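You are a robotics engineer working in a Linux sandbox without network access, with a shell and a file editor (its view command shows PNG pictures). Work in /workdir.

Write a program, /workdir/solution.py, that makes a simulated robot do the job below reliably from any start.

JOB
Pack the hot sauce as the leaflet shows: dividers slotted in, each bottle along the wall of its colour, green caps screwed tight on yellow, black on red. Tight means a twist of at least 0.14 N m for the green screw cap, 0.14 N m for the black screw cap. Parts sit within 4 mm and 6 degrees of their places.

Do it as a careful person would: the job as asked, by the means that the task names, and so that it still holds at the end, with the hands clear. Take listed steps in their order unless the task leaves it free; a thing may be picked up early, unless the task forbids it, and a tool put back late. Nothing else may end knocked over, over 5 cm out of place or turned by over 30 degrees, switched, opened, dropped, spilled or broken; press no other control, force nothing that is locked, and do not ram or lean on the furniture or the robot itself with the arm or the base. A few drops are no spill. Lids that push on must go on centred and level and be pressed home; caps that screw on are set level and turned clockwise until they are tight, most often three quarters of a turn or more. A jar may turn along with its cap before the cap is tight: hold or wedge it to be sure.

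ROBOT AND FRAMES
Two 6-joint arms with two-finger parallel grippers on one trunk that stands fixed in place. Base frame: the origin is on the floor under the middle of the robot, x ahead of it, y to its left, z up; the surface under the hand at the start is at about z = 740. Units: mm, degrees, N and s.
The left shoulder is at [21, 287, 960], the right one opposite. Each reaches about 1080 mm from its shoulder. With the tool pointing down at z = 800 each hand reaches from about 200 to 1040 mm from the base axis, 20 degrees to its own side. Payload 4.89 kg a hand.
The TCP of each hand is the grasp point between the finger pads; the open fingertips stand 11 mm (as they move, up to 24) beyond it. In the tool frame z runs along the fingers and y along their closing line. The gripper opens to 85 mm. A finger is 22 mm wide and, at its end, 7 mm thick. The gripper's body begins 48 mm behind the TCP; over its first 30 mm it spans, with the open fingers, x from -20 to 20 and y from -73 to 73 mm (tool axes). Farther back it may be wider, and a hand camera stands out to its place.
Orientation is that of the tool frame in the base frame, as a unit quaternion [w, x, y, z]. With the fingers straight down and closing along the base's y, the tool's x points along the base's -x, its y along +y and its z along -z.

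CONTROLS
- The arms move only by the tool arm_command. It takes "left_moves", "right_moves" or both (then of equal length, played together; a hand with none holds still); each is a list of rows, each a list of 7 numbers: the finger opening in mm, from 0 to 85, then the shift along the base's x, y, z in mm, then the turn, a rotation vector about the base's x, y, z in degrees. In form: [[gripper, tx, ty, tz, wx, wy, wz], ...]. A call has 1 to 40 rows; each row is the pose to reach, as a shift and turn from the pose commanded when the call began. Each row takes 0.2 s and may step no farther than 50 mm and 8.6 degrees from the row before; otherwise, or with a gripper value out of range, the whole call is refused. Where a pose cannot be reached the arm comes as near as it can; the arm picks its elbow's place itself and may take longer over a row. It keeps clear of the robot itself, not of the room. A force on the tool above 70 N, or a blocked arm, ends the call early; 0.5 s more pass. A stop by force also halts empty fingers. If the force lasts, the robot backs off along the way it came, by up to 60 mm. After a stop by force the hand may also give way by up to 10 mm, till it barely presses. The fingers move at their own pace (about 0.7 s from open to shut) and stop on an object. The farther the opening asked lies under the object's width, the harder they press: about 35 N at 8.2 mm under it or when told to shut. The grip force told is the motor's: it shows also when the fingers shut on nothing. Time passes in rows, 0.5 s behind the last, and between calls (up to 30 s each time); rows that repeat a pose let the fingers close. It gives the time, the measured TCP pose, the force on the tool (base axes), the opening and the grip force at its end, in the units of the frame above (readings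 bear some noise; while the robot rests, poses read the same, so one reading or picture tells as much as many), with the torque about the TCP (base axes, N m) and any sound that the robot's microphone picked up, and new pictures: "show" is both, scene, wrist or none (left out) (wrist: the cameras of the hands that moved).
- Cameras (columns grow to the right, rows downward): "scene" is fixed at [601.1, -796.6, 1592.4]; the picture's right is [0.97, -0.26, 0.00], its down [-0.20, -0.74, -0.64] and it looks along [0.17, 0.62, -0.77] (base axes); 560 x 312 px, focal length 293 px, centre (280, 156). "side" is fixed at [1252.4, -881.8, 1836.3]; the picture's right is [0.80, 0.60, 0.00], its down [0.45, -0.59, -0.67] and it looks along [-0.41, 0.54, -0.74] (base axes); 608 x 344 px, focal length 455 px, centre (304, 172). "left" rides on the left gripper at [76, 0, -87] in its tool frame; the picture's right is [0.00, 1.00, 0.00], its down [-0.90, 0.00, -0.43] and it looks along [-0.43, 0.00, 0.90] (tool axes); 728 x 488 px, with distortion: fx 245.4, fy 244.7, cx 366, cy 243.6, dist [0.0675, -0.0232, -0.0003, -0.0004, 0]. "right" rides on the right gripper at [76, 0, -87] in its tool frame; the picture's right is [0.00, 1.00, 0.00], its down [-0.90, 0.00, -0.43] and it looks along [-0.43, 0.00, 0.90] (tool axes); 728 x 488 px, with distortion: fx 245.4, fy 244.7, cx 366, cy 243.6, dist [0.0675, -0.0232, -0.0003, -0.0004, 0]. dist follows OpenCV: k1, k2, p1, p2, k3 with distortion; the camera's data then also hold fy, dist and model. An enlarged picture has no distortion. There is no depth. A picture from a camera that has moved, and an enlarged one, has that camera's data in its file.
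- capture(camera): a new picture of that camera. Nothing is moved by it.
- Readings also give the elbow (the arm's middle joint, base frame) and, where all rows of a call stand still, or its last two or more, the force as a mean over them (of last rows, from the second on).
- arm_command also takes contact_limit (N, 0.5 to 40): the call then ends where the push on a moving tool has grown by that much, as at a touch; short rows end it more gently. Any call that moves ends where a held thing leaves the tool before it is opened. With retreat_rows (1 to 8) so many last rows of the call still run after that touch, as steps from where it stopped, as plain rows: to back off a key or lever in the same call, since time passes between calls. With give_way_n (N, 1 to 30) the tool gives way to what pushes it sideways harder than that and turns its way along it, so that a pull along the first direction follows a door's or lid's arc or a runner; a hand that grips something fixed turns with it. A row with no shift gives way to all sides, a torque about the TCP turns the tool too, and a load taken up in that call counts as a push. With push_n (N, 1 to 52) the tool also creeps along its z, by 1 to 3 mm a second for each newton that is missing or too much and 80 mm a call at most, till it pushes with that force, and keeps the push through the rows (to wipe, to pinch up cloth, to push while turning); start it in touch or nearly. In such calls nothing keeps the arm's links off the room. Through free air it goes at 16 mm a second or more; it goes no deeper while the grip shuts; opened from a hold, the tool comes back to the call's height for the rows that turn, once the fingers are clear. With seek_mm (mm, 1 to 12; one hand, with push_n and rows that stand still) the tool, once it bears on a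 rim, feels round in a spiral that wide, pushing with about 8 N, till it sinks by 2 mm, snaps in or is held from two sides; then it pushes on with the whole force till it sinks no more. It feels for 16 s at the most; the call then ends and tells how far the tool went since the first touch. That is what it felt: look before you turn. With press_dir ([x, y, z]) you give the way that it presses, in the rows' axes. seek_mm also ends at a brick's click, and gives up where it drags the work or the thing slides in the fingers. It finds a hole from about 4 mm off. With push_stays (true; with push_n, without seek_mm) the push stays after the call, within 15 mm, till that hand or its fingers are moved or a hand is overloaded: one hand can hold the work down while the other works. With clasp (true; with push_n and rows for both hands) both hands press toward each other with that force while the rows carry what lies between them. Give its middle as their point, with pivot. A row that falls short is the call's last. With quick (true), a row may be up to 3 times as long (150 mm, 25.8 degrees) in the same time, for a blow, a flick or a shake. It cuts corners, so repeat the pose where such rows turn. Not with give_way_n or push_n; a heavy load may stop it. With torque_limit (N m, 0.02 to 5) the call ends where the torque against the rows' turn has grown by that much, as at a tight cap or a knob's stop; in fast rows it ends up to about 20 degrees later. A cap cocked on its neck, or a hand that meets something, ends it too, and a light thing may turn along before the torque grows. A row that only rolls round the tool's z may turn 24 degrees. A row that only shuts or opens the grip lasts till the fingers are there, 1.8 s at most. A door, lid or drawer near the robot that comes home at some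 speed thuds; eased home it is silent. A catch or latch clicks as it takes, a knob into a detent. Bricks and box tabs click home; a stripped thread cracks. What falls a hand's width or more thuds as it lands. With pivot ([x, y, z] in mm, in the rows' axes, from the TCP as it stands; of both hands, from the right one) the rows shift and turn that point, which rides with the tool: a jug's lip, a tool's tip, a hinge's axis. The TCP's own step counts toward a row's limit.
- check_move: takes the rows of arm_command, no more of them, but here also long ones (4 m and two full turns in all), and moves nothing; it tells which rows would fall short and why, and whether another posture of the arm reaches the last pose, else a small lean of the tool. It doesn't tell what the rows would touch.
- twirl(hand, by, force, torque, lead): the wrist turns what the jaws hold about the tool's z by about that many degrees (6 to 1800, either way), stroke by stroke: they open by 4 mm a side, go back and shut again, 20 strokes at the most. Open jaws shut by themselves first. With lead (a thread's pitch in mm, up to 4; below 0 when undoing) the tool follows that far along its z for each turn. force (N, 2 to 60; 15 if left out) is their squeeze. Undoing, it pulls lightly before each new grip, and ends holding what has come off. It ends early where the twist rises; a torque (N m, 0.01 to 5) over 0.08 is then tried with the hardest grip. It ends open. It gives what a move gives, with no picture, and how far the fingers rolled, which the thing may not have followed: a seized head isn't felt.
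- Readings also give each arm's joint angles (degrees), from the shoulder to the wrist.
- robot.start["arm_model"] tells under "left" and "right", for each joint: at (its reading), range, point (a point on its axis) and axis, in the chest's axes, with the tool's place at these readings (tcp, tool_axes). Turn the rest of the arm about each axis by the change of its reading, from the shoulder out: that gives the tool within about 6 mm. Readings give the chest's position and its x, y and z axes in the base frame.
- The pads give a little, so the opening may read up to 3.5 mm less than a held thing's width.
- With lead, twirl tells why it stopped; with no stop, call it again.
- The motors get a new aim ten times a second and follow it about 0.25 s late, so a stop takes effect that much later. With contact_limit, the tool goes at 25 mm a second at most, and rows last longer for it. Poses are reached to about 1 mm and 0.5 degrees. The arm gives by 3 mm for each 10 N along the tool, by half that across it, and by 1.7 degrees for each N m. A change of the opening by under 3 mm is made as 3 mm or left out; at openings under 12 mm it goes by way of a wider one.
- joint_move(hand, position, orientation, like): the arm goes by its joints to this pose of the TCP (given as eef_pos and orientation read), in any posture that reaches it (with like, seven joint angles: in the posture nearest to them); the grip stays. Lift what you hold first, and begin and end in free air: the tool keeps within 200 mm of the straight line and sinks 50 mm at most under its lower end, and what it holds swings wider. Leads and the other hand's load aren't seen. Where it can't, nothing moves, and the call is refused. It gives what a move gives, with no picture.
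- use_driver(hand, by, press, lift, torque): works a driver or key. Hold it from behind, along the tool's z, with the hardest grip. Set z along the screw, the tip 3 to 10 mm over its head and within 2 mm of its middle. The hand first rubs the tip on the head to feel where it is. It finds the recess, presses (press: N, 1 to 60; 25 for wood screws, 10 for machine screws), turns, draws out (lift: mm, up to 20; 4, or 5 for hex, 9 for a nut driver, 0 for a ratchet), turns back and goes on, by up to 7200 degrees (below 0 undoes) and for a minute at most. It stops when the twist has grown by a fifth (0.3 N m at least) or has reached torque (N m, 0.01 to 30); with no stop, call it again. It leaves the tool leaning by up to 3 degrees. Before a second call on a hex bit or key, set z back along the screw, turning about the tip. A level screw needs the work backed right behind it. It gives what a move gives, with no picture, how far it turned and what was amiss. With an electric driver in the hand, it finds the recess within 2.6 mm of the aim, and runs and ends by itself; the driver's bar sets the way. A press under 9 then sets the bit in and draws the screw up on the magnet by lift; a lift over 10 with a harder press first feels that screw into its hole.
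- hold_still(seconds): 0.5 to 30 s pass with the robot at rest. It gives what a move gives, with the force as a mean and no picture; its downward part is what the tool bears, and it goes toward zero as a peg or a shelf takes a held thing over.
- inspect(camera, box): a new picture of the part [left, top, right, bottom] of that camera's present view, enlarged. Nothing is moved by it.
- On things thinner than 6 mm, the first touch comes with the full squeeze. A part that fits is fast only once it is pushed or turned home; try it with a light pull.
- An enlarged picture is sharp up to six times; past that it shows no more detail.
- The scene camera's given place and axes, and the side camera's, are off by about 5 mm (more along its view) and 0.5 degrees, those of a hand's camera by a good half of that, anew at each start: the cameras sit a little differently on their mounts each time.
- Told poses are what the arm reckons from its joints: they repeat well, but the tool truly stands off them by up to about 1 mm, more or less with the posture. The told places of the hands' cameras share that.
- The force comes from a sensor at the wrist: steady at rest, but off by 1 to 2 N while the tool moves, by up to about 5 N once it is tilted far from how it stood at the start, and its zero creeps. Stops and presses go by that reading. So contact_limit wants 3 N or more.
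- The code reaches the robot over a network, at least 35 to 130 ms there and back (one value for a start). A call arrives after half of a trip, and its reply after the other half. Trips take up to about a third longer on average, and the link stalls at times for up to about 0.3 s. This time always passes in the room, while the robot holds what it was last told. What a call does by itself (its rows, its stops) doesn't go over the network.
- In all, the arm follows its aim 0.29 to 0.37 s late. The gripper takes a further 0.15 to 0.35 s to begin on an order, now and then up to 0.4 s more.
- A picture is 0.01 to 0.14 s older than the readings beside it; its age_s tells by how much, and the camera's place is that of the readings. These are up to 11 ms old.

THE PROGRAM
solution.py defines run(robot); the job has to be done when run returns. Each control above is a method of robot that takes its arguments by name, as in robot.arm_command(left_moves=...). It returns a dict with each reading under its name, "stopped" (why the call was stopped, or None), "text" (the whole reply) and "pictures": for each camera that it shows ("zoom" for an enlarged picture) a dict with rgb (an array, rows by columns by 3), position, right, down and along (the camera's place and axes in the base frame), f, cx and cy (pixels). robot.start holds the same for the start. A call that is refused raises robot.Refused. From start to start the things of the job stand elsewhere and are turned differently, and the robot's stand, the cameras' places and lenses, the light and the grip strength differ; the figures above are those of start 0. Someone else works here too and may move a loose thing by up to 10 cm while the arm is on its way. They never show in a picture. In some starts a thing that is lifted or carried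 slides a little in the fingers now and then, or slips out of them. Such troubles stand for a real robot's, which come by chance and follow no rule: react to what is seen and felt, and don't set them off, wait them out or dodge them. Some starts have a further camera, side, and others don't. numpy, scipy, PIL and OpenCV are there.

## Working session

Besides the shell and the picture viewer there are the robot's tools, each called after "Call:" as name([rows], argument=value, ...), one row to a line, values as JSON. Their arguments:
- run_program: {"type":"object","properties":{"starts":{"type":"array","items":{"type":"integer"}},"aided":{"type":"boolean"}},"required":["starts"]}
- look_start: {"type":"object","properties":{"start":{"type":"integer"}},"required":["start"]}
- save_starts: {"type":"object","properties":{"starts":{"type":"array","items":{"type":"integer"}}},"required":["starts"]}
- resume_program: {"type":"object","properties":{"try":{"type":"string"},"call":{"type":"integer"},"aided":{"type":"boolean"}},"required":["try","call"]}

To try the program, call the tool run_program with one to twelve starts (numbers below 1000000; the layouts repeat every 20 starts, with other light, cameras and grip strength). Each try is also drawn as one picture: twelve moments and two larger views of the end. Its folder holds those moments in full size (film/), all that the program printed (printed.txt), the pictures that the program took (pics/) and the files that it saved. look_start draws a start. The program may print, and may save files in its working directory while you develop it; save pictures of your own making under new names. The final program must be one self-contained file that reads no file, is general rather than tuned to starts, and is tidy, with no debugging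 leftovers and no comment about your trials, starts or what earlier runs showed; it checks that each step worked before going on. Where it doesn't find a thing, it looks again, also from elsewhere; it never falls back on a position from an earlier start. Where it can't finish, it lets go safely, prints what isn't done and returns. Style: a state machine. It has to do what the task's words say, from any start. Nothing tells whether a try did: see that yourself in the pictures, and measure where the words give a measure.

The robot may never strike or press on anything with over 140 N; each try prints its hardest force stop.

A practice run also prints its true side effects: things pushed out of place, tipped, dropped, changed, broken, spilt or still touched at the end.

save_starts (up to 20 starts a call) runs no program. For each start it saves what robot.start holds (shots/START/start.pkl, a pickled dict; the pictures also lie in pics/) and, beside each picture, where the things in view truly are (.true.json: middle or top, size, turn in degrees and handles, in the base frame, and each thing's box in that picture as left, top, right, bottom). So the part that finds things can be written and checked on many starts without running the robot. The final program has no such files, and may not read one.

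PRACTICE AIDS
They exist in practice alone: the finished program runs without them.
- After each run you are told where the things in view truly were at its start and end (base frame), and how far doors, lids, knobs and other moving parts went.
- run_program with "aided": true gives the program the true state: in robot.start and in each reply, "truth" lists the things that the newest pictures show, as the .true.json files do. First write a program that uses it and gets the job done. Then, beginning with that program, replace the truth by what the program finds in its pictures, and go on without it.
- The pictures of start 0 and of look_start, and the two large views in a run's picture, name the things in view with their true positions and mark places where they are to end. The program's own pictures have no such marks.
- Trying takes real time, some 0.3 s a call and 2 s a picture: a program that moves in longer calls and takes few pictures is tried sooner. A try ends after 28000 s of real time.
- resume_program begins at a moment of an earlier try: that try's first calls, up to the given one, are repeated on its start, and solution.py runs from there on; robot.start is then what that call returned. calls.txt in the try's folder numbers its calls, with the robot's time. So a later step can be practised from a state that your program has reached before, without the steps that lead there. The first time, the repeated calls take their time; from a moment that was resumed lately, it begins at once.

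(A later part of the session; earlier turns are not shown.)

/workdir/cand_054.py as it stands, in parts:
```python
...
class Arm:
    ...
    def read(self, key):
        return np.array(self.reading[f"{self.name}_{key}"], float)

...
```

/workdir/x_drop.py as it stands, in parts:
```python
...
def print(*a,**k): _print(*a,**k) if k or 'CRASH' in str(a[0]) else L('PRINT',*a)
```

Call:
run_program(starts=[104,105,106,107,108,109,110,111,112,113], aided=false)

```text
start 104: the program ran to its end; ended at 799 s after 409 calls; force stops 0; side effects: none; picture: runs/054_start104/film.png
truly, at the start (base frame, mm): sauce carton middle [702.0, 37.0, 777.0], turned 0.0 degrees; long divider middle [807.0, 350.0, 776.0], turned -90.0 degrees; short divider middle [765.0, 350.0, 776.0], turned -90.0 degrees; short divider middle [723.0, 350.0, 776.0], turned -90.0 degrees; yellow sauce bottle middle [832.0, -105.0, 810.0], turned -164.0 degrees; yellow sauce bottle middle [638.0, -151.0, 810.0], turned 108.0 degrees; yellow sauce bottle middle [719.0, -156.0, 810.0], turned -66.0 degrees; red sauce bottle middle [552.0, -238.0, 810.0], turned -76.0 degrees; red sauce bottle middle [563.0, 145.0, 810.0], turned -99.0 degrees; red sauce bottle middle [804.0, -223.0, 810.0], turned -173.0 degrees; green screw cap middle [599.0, 331.0, 748.0], turned 103.0 degrees; green screw cap middle [520.0, -136.0, 748.0], turned -145.0 degrees; green screw cap middle [832.0, 161.0, 748.0], turned -41.0 degrees; black screw cap middle [767.0, 212.0, 748.0], turned 119.0 degrees; black screw cap middle [519.0, 38.0, 748.0], turned 13.0 degrees; black screw cap middle [546.0, 405.0, 748.0], turned -75.0 degrees
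truly, at the end (base frame, mm): sauce carton middle [704.0, 37.0, 777.0], turned -1.0 degrees; long divider middle [704.0, 37.0, 779.0], turned 179.0 degrees; short divider middle [729.0, 37.0, 779.0], turned 89.0 degrees; short divider middle [679.0, 37.0, 779.0], turned 89.0 degrees; yellow sauce bottle middle [654.0, 13.0, 817.0], turned -173.0 degrees; yellow sauce bottle middle [702.0, 11.0, 817.0], turned 104.0 degrees; yellow sauce bottle middle [753.0, 10.0, 817.0], turned -91.0 degrees; red sauce bottle middle [703.0, 61.0, 817.0], turned -64.0 degrees; red sauce bottle middle [754.0, 61.0, 817.0], turned -121.0 degrees; red sauce bottle middle [654.0, 65.0, 817.0], turned -169.0 degrees; green screw cap middle [702.0, 11.0, 882.0], turned 48.0 degrees; green screw cap middle [753.0, 10.0, 882.0], turned -172.0 degrees; green screw cap middle [654.0, 13.0, 882.0], turned -95.0 degrees; black screw cap middle [654.0, 65.0, 882.0], turned 60.0 degrees; black screw cap middle [754.0, 61.0, 882.0], turned -8.0 degrees; black screw cap middle [703.0, 61.0, 882.0], turned -134.0 degrees
Trouble: the black cap is not where it was
The hot sauce is packed.

start 105: the program ran to its end; ended at 720 s after 373 calls; force stops 0; side effects: none; picture: runs/054_start105/film.png
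truly, at the start (base frame, mm): sauce carton middle [637.0, -64.0, 777.0], turned 157.0 degrees; long divider middle [757.0, 200.0, 776.0], turned -90.0 degrees; short divider middle [715.0, 200.0, 776.0], turned -90.0 degrees; short divider middle [673.0, 200.0, 776.0], turned -90.0 degrees; yellow sauce bottle middle [753.0, -325.0, 810.0], turned 146.0 degrees; yellow sauce bottle middle [852.0, -460.0, 810.0], turned 8.0 degrees; yellow sauce bottle middle [472.0, -28.0, 810.0], turned -15.0 degrees; red sauce bottle middle [491.0, -513.0, 810.0], turned -69.0 degrees; red sauce bottle middle [654.0, -311.0, 810.0], turned -5.0 degrees; red sauce bottle middle [679.0, -476.0, 810.0], turned -25.0 degrees; green screw cap middle [796.0, 73.0, 748.0], turned 172.0 degrees; green screw cap middle [677.0, -390.0, 748.0], turned 113.0 degrees; green screw cap middle [471.0, 131.0, 748.0], turned -40.0 degrees; black screw cap middle [594.0, 275.0, 748.0], turned -124.0 degrees; black screw cap middle [539.0, -272.0, 748.0], turned -156.0 degrees; black screw cap middle [573.0, 95.0, 748.0], turned -80.0 degrees
truly, at the end (base frame, mm): sauce carton middle [640.0, -65.0, 777.0], turned 156.0 degrees; long divider middle [640.0, -65.0, 779.0], turned -24.0 degrees; short divider middle [617.0, -54.0, 779.0], turned -114.0 degrees; short divider middle [664.0, -75.0, 779.0], turned -114.0 degrees; yellow sauce bottle middle [604.0, -21.0, 817.0], turned 144.0 degrees; yellow sauce bottle middle [652.0, -41.0, 817.0], turned 31.0 degrees; yellow sauce bottle middle [696.0, -64.0, 817.0], turned -49.0 degrees; red sauce bottle middle [675.0, -109.0, 817.0], turned -54.0 degrees; red sauce bottle middle [584.0, -67.0, 817.0], turned -12.0 degrees; red sauce bottle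 middle [629.0, -87.0, 817.0], turned -14.0 degrees; green screw cap middle [604.0, -21.0, 882.0], turned 131.0 degrees; green screw cap middle [652.0, -41.0, 882.0], turned 130.0 degrees; green screw cap middle [696.0, -64.0, 882.0], turned -89.0 degrees; black screw cap middle [629.0, -87.0, 882.0], turned 166.0 degrees; black screw cap middle [584.0, -67.0, 882.0], turned -173.0 degrees; black screw cap middle [675.0, -109.0, 882.0], turned -157.0 degrees
The hot sauce is packed.

start 106: the program ran to its end; ended at 781 s after 410 calls; force stops 0; side effects: none; picture: runs/054_start106/film.png
truly, at the start (base frame, mm): sauce carton middle [594.0, 19.0, 777.0], turned 106.0 degrees; long divider middle [707.0, 250.0, 776.0], turned -90.0 degrees; short divider middle [665.0, 250.0, 776.0], turned -90.0 degrees; short divider middle [623.0, 250.0, 776.0], turned -90.0 degrees; yellow sauce bottle middle [436.0, -175.0, 810.0], turned -45.0 degrees; yellow sauce bottle middle [525.0, -406.0, 810.0], turned 22.0 degrees; yellow sauce bottle middle [737.0, -7.0, 810.0], turned -106.0 degrees; red sauce bottle middle [746.0, -432.0, 810.0], turned -36.0 degrees; red sauce bottle middle [729.0, -241.0, 810.0], turned 32.0 degrees; red sauce bottle middle [535.0, -249.0, 810.0], turned 85.0 degrees; green screw cap middle [403.0, 262.0, 748.0], turned 74.0 degrees; green screw cap middle [443.0, -340.0, 748.0], turned -49.0 degrees; green screw cap middle [554.0, 236.0, 748.0], turned -141.0 degrees; black screw cap middle [417.0, -5.0, 748.0], turned -127.0 degrees; black screw cap middle [397.0, -60.0, 748.0], turned -96.0 degrees; black screw cap middle [466.0, 343.0, 748.0], turned -4.0 degrees
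truly, at the end (base frame, mm): sauce carton middle [596.0, 16.0, 777.0], turned 105.0 degrees; long divider middle [595.0, 15.0, 779.0], turned -75.0 degrees; short divider middle [589.0, 40.0, 779.0], turned 15.0 degrees; short divider middle [602.0, -10.0, 779.0], turned 15.0 degrees; yellow sauce bottle middle [621.0, 22.0, 817.0], turned -44.0 degrees; yellow sauce bottle middle [632.0, -26.0, 817.0], turned 30.0 degrees; yellow sauce bottle middle [606.0, 69.0, 817.0], turned -104.0 degrees; red sauce bottle middle [583.0, -40.0, 817.0], turned -20.0 degrees; red sauce bottle middle [571.0, 8.0, 817.0], turned 45.0 degrees; red sauce bottle middle [559.0, 57.0, 817.0], turned 100.0 degrees; green screw cap middle [621.0, 22.0, 882.0], turned 27.0 degrees; green screw cap middle [606.0, 69.0, 882.0], turned -27.0 degrees; green screw cap middle [632.0, -26.0, 882.0], turned 160.0 degrees; black screw cap middle [583.0, -40.0, 882.0], turned -176.0 degrees; black screw cap middle [559.0, 57.0, 882.0], turned -121.0 degrees; black screw cap middle [571.0, 8.0, 882.0], turned -68.0 degrees
Trouble: the black cap is not where it was
The hot sauce is packed.

start 107: the program ran to its end; ended at 937 s after 472 calls; force stops 0; side effects: none; picture: runs/054_start107/film.png
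truly, at the start (base frame, mm): sauce carton middle [716.0, 70.0, 777.0], turned -113.0 degrees; long divider middle [807.0, 350.0, 776.0], turned -90.0 degrees; short divider middle [765.0, 350.0, 776.0], turned -90.0 degrees; short divider middle [723.0, 350.0, 776.0], turned -90.0 degrees; yellow sauce bottle middle [500.0, -131.0, 810.0], turned 5.0 degrees; yellow sauce bottle middle [624.0, -362.0, 810.0], turned 161.0 degrees; yellow sauce bottle middle [804.0, -402.0, 810.0], turned -84.0 degrees; red sauce bottle middle [720.0, -150.0, 810.0], turned 129.0 degrees; red sauce bottle middle [541.0, -57.0, 810.0], turned 90.0 degrees; red sauce bottle middle [625.0, -146.0, 810.0], turned 161.0 degrees; green screw cap middle [612.0, 374.0, 748.0], turned -76.0 degrees; green screw cap middle [551.0, -272.0, 748.0], turned 3.0 degrees; green screw cap middle [845.0, 227.0, 748.0], turned -83.0 degrees; black screw cap middle [508.0, 421.0, 748.0], turned -89.0 degrees; black screw cap middle [535.0, 130.0, 748.0], turned -96.0 degrees; black screw cap middle [542.0, 46.0, 748.0], turned -107.0 degrees
truly, at the end (base frame, mm): sauce carton middle [719.0, 71.0, 777.0], turned -114.0 degrees; long divider middle [719.0, 70.0, 779.0], turned -115.0 degrees; short divider middle [729.0, 94.0, 779.0], turned 156.0 degrees; short divider middle [709.0, 47.0, 779.0], turned 155.0 degrees; yellow sauce bottle middle [717.0, 125.0, 817.0], turned 2.0 degrees; yellow sauce bottle middle [695.0, 83.0, 817.0], turned 161.0 degrees; yellow sauce bottle middle [674.0, 37.0, 817.0], turned -67.0 degrees; red sauce bottle middle [741.0, 62.0, 817.0], turned 106.0 degrees; red sauce bottle middle [764.0, 105.0, 817.0], turned 94.0 degrees; red sauce bottle middle [720.0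, 16.0, 817.0], turned 132.0 degrees; green screw cap middle [695.0, 83.0, 882.0], turned -152.0 degrees; green screw cap middle [717.0, 125.0, 882.0], turned 18.0 degrees; green screw cap middle [674.0, 37.0, 882.0], turned -106.0 degrees; black screw cap middle [741.0, 62.0, 882.0], turned -161.0 degrees; black screw cap middle [720.0, 16.0, 882.0], turned -148.0 degrees; black screw cap middle [764.0, 105.0, 882.0], turned -119.0 degrees
Trouble: the part slipped out of the fingers
Trouble: the green cap is not where it was
The hot sauce is packed.

start 108: the program ran to its end; ended at 739 s after 374 calls; force stops 0; side effects: none; picture: runs/054_start108/film.png
truly, at the start (base frame, mm): sauce carton middle [687.0, -175.0, 777.0], turned -40.0 degrees; long divider middle [807.0, 250.0, 776.0], turned -90.0 degrees; short divider middle [765.0, 250.0, 776.0], turned -90.0 degrees; short divider middle [723.0, 250.0, 776.0], turned -90.0 degrees; yellow sauce bottle middle [515.0, -422.0, 810.0], turned -16.0 degrees; yellow sauce bottle middle [778.0, -405.0, 810.0], turned -180.0 degrees; yellow sauce bottle middle [770.0, -511.0, 810.0], turned 27.0 degrees; red sauce bottle middle [522.0, -292.0, 810.0], turned 69.0 degrees; red sauce bottle middle [536.0, -8.0, 810.0], turned 152.0 degrees; red sauce bottle middle [970.0, -451.0, 810.0], turned 152.0 degrees; green screw cap middle [656.0, 175.0, 748.0], turned -107.0 degrees; green screw cap middle [737.0, -347.0, 748.0], turned -79.0 degrees; green screw cap middle [576.0, 117.0, 748.0], turned 127.0 degrees; black screw cap middle [510.0, 215.0, 748.0], turned -125.0 degrees; black screw cap middle [523.0, -91.0, 748.0], turned -5.0 degrees; black screw cap middle [632.0,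 116.0, 748.0], turned 93.0 degrees
truly, at the end (base frame, mm): sauce carton middle [691.0, -173.0, 777.0], turned -40.0 degrees; long divider middle [690.0, -173.0, 779.0], turned -41.0 degrees; short divider middle [671.0, -156.0, 779.0], turned 49.0 degrees; short divider middle [710.0, -189.0, 779.0], turned 50.0 degrees; yellow sauce bottle middle [673.0, -191.0, 817.0], turned -16.0 degrees; yellow sauce bottle middle [636.0, -160.0, 817.0], turned 179.0 degrees; yellow sauce bottle middle [712.0, -223.0, 817.0], turned 26.0 degrees; red sauce bottle middle [745.0, -185.0, 817.0], turned 57.0 degrees; red sauce bottle middle [707.0, -153.0, 817.0], turned 110.0 degrees; red sauce bottle middle [670.0, -121.0, 817.0], turned 168.0 degrees; green screw cap middle [673.0, -191.0, 882.0], turned -155.0 degrees; green screw cap middle [636.0, -160.0, 882.0], turned -82.0 degrees; green screw cap middle [712.0, -223.0, 882.0], turned 74.0 degrees; black screw cap middle [670.0, -121.0, 882.0], turned -168.0 degrees; black screw cap middle [745.0, -185.0, 882.0], turned -36.0 degrees; black screw cap middle [707.0, -153.0, 882.0], turned 47.0 degrees
The hot sauce is packed.

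start 109: the program ran to its end; ended at 783 s after 417 calls; force stops 0; side effects: none; picture: runs/054_start109/film.png
truly, at the start (base frame, mm): sauce carton middle [584.0, -37.0, 777.0], turned -91.0 degrees; long divider middle [707.0, 300.0, 776.0], turned -90.0 degrees; short divider middle [665.0, 300.0, 776.0], turned -90.0 degrees; short divider middle [623.0, 300.0, 776.0], turned -90.0 degrees; yellow sauce bottle middle [551.0, -294.0, 810.0], turned 19.0 degrees; yellow sauce bottle middle [640.0, -310.0, 810.0], turned 26.0 degrees; yellow sauce bottle middle [746.0, -195.0, 810.0], turned -67.0 degrees; red sauce bottle middle [720.0, -2.0, 810.0], turned 77.0 degrees; red sauce bottle middle [591.0, -204.0, 810.0], turned 14.0 degrees; red sauce bottle middle [664.0, -392.0, 810.0], turned 176.0 degrees; green screw cap middle [558.0, 323.0, 748.0], turned -31.0 degrees; green screw cap middle [659.0, -525.0, 748.0], turned -168.0 degrees; green screw cap middle [404.0, 45.0, 748.0], turned 55.0 degrees; black screw cap middle [533.0, 405.0, 748.0], turned -54.0 degrees; black screw cap middle [433.0, -234.0, 748.0], turned 131.0 degrees; black screw cap middle [434.0, -46.0, 748.0], turned -3.0 degrees
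truly, at the end (base frame, mm): sauce carton middle [585.0, -34.0, 777.0], turned -91.0 degrees; long divider middle [586.0, -35.0, 779.0], turned 89.0 degrees; short divider middle [586.0, -9.0, 779.0], turned 179.0 degrees; short divider middle [585.0, -60.0, 779.0], turned 178.0 degrees; yellow sauce bottle middle [559.0, -33.0, 817.0], turned 19.0 degrees; yellow sauce bottle middle [557.0, -83.0, 817.0], turned 9.0 degrees; yellow sauce bottle middle [562.0, 15.0, 817.0], turned -63.0 degrees; red sauce bottle middle [608.0, -85.0, 817.0], turned 36.0 degrees; red sauce bottle middle [613.0, 15.0, 817.0], turned 6.0 degrees; red sauce bottle middle [610.0, -34.0, 817.0], turned -164.0 degrees; green screw cap middle [559.0, -33.0, 882.0], turned -101.0 degrees; green screw cap middle [562.0, 15.0, 882.0], turned -144.0 degrees; green screw cap middle [557.0, -83.0, 882.0], turned -18.0 degrees; black screw cap middle [608.0, -85.0, 882.0], turned -136.0 degrees; black screw cap middle [610.0, -34.0, 882.0], turned 102.0 degrees; black screw cap middle [613.0, 15.0, 882.0], turned -39.0 degrees
Trouble: the black cap is not where it was
The hot sauce is packed.

start 110: the program ran to its end; ended at 759 s after 375 calls; force stops 0; side effects: none; picture: runs/054_start110/film.png
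truly, at the start (base frame, mm): sauce carton middle [642.0, 134.0, 777.0], turned -130.0 degrees; long divider middle [707.0, 350.0, 776.0], turned -90.0 degrees; short divider middle [665.0, 350.0, 776.0], turned -90.0 degrees; short divider middle [623.0, 350.0, 776.0], turned -90.0 degrees; yellow sauce bottle middle [441.0, 48.0, 810.0], turned -143.0 degrees; yellow sauce bottle middle [622.0, -174.0, 810.0], turned 143.0 degrees; yellow sauce bottle middle [546.0, -111.0, 810.0], turned 74.0 degrees; red sauce bottle middle [497.0, -267.0, 810.0], turned 154.0 degrees; red sauce bottle middle [713.0, -393.0, 810.0], turned 3.0 degrees; red sauce bottle middle [625.0, -303.0, 810.0], turned -173.0 degrees; green screw cap middle [472.0, 269.0, 748.0], turned 39.0 degrees; green screw cap middle [395.0, -141.0, 748.0], turned -51.0 degrees; green screw cap middle [530.0, 300.0, 748.0], turned 109.0 degrees; black screw cap middle [438.0, 370.0, 748.0], turned -59.0 degrees; black screw cap middle [455.0, -128.0, 748.0], turned -43.0 degrees; black screw cap middle [817.0, 272.0, 748.0], turned 76.0 degrees
truly, at the end (base frame, mm): sauce carton middle [646.0, 138.0, 777.0], turned -132.0 degrees; long divider middle [646.0, 138.0, 779.0], turned -132.0 degrees; short divider middle [663.0, 157.0, 779.0], turned 138.0 degrees; short divider middle [629.0, 118.0, 779.0], turned 138.0 degrees; yellow sauce bottle middle [661.0, 191.0, 817.0], turned -141.0 degrees; yellow sauce bottle middle [592.0, 118.0, 817.0], turned 138.0 degrees; yellow sauce bottle middle [627.0, 156.0, 817.0], turned 65.0 degrees; red sauce bottle middle [699.0, 157.0, 817.0], turned 165.0 degrees; red sauce bottle middle [631.0, 85.0, 817.0], turned 22.0 degrees; red sauce bottle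 middle [664.0, 123.0, 817.0], turned -163.0 degrees; green screw cap middle [661.0, 191.0, 882.0], turned 3.0 degrees; green screw cap middle [627.0, 156.0, 882.0], turned -69.0 degrees; green screw cap middle [592.0, 118.0, 882.0], turned 55.0 degrees; black screw cap middle [665.0, 123.0, 882.0], turned -125.0 degrees; black screw cap middle [699.0, 157.0, 882.0], turned -62.0 degrees; black screw cap middle [631.0, 85.0, 882.0], turned 55.0 degrees
The hot sauce is packed.

start 111: the program ran to its end; ended at 1019 s after 527 calls; force stops 0; side effects: none; picture: runs/054_start111/film.png
truly, at the start (base frame, mm): sauce carton middle [799.0, -50.0, 777.0], turned 164.0 degrees; long divider middle [857.0, 200.0, 776.0], turned -90.0 degrees; short divider middle [815.0, 200.0, 776.0], turned -90.0 degrees; short divider middle [773.0, 200.0, 776.0], turned -90.0 degrees; yellow sauce bottle middle [638.0, -339.0, 810.0], turned 137.0 degrees; yellow sauce bottle middle [586.0, -243.0, 810.0], turned 34.0 degrees; yellow sauce bottle middle [886.0, -351.0, 810.0], turned -113.0 degrees; red sauce bottle middle [982.0, -459.0, 810.0], turned 179.0 degrees; red sauce bottle middle [685.0, -437.0, 810.0], turned 167.0 degrees; red sauce bottle middle [548.0, -403.0, 810.0], turned 127.0 degrees; green screw cap middle [627.0, 55.0, 748.0], turned -88.0 degrees; green screw cap middle [571.0, -477.0, 748.0], turned 112.0 degrees; green screw cap middle [643.0, 282.0, 748.0], turned -108.0 degrees; black screw cap middle [572.0, 71.0, 748.0], turned -91.0 degrees; black screw cap middle [907.0, -170.0, 748.0], turned 174.0 degrees; black screw cap middle [973.0, 150.0, 748.0], turned 160.0 degrees
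truly, at the end (base frame, mm): sauce carton middle [800.0, -49.0, 777.0], turned 163.0 degrees; long divider middle [800.0, -49.0, 779.0], turned -17.0 degrees; short divider middle [824.0, -57.0, 779.0], turned -107.0 degrees; short divider middle [775.0, -42.0, 779.0], turned -107.0 degrees; yellow sauce bottle middle [807.0, -26.0, 817.0], turned 133.0 degrees; yellow sauce bottle middle [854.0, -40.0, 817.0], turned 24.0 degrees; yellow sauce bottle middle [759.0, -11.0, 817.0], turned -116.0 degrees; red sauce bottle middle [791.0, -72.0, 817.0], turned -174.0 degrees; red sauce bottle middle [839.0, -89.0, 817.0], turned 174.0 degrees; red sauce bottle middle [744.0, -58.0, 817.0], turned 123.0 degrees; green screw cap middle [854.0, -40.0, 882.0], turned -130.0 degrees; green screw cap middle [759.0, -11.0, 882.0], turned 124.0 degrees; green screw cap middle [807.0, -26.0, 882.0], turned 132.0 degrees; black screw cap middle [839.0, -89.0, 882.0], turned -138.0 degrees; black screw cap middle [744.0, -58.0, 882.0], turned 133.0 degrees; black screw cap middle [791.0, -72.0, 882.0], turned 117.0 degrees
Trouble: the part slipped out of the fingers
Trouble: the part slipped out of the fingers
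Trouble: the part slipped out of the fingers
The hot sauce is packed.

start 112: the program ran to its end; ended at 758 s after 385 calls; force stops 0; side effects: none; picture: runs/054_start112/film.png
truly, at the start (base frame, mm): sauce carton middle [620.0, 47.0, 777.0], turned -92.0 degrees; long divider middle [707.0, 350.0, 776.0], turned -90.0 degrees; short divider middle [665.0, 350.0, 776.0], turned -90.0 degrees; short divider middle [623.0, 350.0, 776.0], turned -90.0 degrees; yellow sauce bottle middle [750.0, 138.0, 810.0], turned -65.0 degrees; yellow sauce bottle middle [431.0, -255.0, 810.0], turned 111.0 degrees; yellow sauce bottle middle [621.0, -415.0, 810.0], turned -45.0 degrees; red sauce bottle middle [564.0, -309.0, 810.0], turned -173.0 degrees; red sauce bottle middle [469.0, -164.0, 810.0], turned 147.0 degrees; red sauce bottle middle [685.0, -296.0, 810.0], turned 133.0 degrees; green screw cap middle [740.0, -14.0, 748.0], turned -32.0 degrees; green screw cap middle [636.0, -186.0, 748.0], turned 5.0 degrees; green screw cap middle [444.0, 399.0, 748.0], turned -66.0 degrees; black screw cap middle [476.0, 256.0, 748.0], turned -28.0 degrees; black screw cap middle [443.0, 42.0, 748.0], turned 6.0 degrees; black screw cap middle [797.0, 396.0, 748.0], turned 34.0 degrees
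truly, at the end (base frame, mm): sauce carton middle [621.0, 47.0, 777.0], turned -94.0 degrees; long divider middle [621.0, 47.0, 779.0], turned 86.0 degrees; short divider middle [623.0, 72.0, 779.0], turned 176.0 degrees; short divider middle [620.0, 22.0, 779.0], turned 176.0 degrees; yellow sauce bottle middle [592.0, -1.0, 817.0], turned -103.0 degrees; yellow sauce bottle middle [601.0, 98.0, 817.0], turned 120.0 degrees; yellow sauce bottle middle [594.0, 50.0, 817.0], turned -34.0 degrees; red sauce bottle middle [642.0, -4.0, 817.0], turned -166.0 degrees; red sauce bottle middle [650.0, 95.0, 817.0], turned 136.0 degrees; red sauce bottle middle [645.0, 46.0, 817.0], turned 139.0 degrees; green screw cap middle [601.0, 98.0, 882.0], turned 86.0 degrees; green screw cap middle [594.0, 50.0, 882.0], turned -18.0 degrees; green screw cap middle [592.0, -1.0, 882.0], turned -141.0 degrees; black screw cap middle [642.0, -4.0, 882.0], turned -83.0 degrees; black screw cap middle [650.0, 95.0, 882.0], turned -14.0 degrees; black screw cap middle [645.0, 46.0, 882.0], turned -32.0 degrees
The hot sauce is packed.

start 113: the program ran to its end; ended at 748 s after 378 calls; force stops 0; side effects: none; picture: runs/054_start113/film.png
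truly, at the start (base frame, mm): sauce carton middle [696.0, -88.0, 777.0], turned -35.0 degrees; long divider middle [807.0, 200.0, 776.0], turned -90.0 degrees; short divider middle [765.0, 200.0, 776.0], turned -90.0 degrees; short divider middle [723.0, 200.0, 776.0], turned -90.0 degrees; yellow sauce bottle middle [604.0, -408.0, 810.0], turned 105.0 degrees; yellow sauce bottle middle [760.0, -457.0, 810.0], turned -114.0 degrees; yellow sauce bottle middle [676.0, -310.0, 810.0], turned 106.0 degrees; red sauce bottle middle [890.0, -537.0, 810.0], turned -98.0 degrees; red sauce bottle middle [676.0, -492.0, 810.0], turned -82.0 degrees; red sauce bottle middle [842.0, -237.0, 810.0], turned 122.0 degrees; green screw cap middle [507.0, 24.0, 748.0], turned 81.0 degrees; green screw cap middle [515.0, -90.0, 748.0], turned 118.0 degrees; green screw cap middle [576.0, 330.0, 748.0], turned -177.0 degrees; black screw cap middle [843.0, -58.0, 748.0], turned -157.0 degrees; black screw cap middle [751.0, -293.0, 748.0], turned 90.0 degrees; black screw cap middle [488.0, 185.0, 748.0], turned -108.0 degrees
truly, at the end (base frame, mm): sauce carton middle [696.0, -84.0, 777.0], turned -36.0 degrees; long divider middle [696.0, -85.0, 779.0], turned -36.0 degrees; short divider middle [676.0, -69.0, 779.0], turned 54.0 degrees; short divider middle [716.0, -99.0, 779.0], turned 54.0 degrees; yellow sauce bottle middle [680.0, -104.0, 817.0], turned 98.0 degrees; yellow sauce bottle middle [721.0, -134.0, 817.0], turned -115.0 degrees; yellow sauce bottle middle [641.0, -76.0, 817.0], turned 113.0 degrees; red sauce bottle middle [750.0, -94.0, 817.0], turned -98.0 degrees; red sauce bottle middle [709.0, -64.0, 817.0], turned -61.0 degrees; red sauce bottle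 middle [671.0, -33.0, 817.0], turned 125.0 degrees; green screw cap middle [680.0, -104.0, 882.0], turned 26.0 degrees; green screw cap middle [721.0, -134.0, 882.0], turned 81.0 degrees; green screw cap middle [641.0, -76.0, 882.0], turned 131.0 degrees; black screw cap middle [671.0, -33.0, 882.0], turned -45.0 degrees; black screw cap middle [709.0, -64.0, 882.0], turned 79.0 degrees; black screw cap middle [750.0, -94.0, 882.0], turned -159.0 degrees
The hot sauce is packed.
```

```bash
cd /workdir && cat > chk.py <<'EOF'
import numpy as np,sys
def check(txt):
  for l in txt.strip().split('\n'):
    n,c,d,y,r=[np.array(p.split(),float) for p in l.split('|')]
    a=np.radians(c[2]); R=np.array([[np.cos(a),-np.sin(a)],[np.sin(a),np.cos(a)]]); loc=lambda P:(P-c[:2])@R
    d=d.reshape(3,3); D=loc(d[:,:2])
    ed=max(np.linalg.norm(D[0]),*np.linalg.norm(np.abs(D[1:])-(25.5,0),axis=1)); ea=np.abs((d[:,2]-c[2]-(0,90,90)+90)%180-90).max()
    eb=[]
    for P,side in((y,-1),(r,1)):
        P=loc(P.reshape(3,2)); P=P[np.argsort(P[:,0])]; eb+=list(np.linalg.norm(P-[(k*51,side*25.5) for k in(-1,0,1)],axis=1))
    print(int(n[0]),'divider %.1f mm %.0f deg; bottles/caps %.1f mm'%(ed,ea,max(eb)))
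check(sys.stdin.read())
EOF
python3 chk.py <<'EOF'
104|704 37 -1|704 37 179 729 37 89 679 37 89|654 13 702 11 753 10|703 61 754 61 654 65
105|640 -65 156|640 -65 -24 617 -54 -114 664 -75 -114|604 -21 652 -41 696 -64|675 -109 584 -67 629 -87
106|596 16 105|595 15 -75 589 40 15 602 -10 15|621 22 632 -26 606 69|583 -40 571 8 559 57
107|719 71 -114|719 70 -115 729 94 156 709 47 155|717 125 695 83 674 37|741 62 764 105 720 16
108|691 -173 -40|690 -173 -41 671 -156 49 710 -189 50|673 -191 636 -160 712 -223|745 -185 707 -153 670 -121
109|585 -34 -91|586 -35 89 586 -9 179 585 -60 178|559 -33 557 -83 562 15|608 -85 613 15 610 -34
110|646 138 -132|646 138 -132 663 157 138 629 118 138|661 191 592 118 627 156|699 157 631 85 664 123
111|800 -49 163|800 -49 -17 824 -57 -107 775 -42 -107|807 -26 854 -40 759 -11|791 -72 839 -89 744 -58
112|621 47 -94|621 47 86 623 72 176 620 22 176|592 -1 601 98 594 50|642 -4 650 95 645 46
113|696 -84 -36|696 -85 -36 676 -69 54 716 -99 54|680 -104 721 -134 641 -76|750 -94 709 -64 671 -33
EOF
```

```text
104 divider 0.7 mm 0 deg; bottles/caps 2.1 mm
105 divider 0.8 mm 0 deg; bottles/caps 1.8 mm
106 divider 1.5 mm 0 deg; bottles/caps 3.2 mm
107 divider 1.0 mm 1 deg; bottles/caps 3.0 mm
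108 divider 1.0 mm 1 deg; bottles/caps 2.9 mm
109 divider 1.4 mm 1 deg; bottles/caps 2.9 mm
110 divider 1.1 mm 0 deg; bottles/caps 2.3 mm
111 divider 0.8 mm 0 deg; bottles/caps 2.4 mm
112 divider 0.9 mm 0 deg; bottles/caps 2.5 mm
113 divider 1.0 mm 0 deg; bottles/caps 2.3 mm
```

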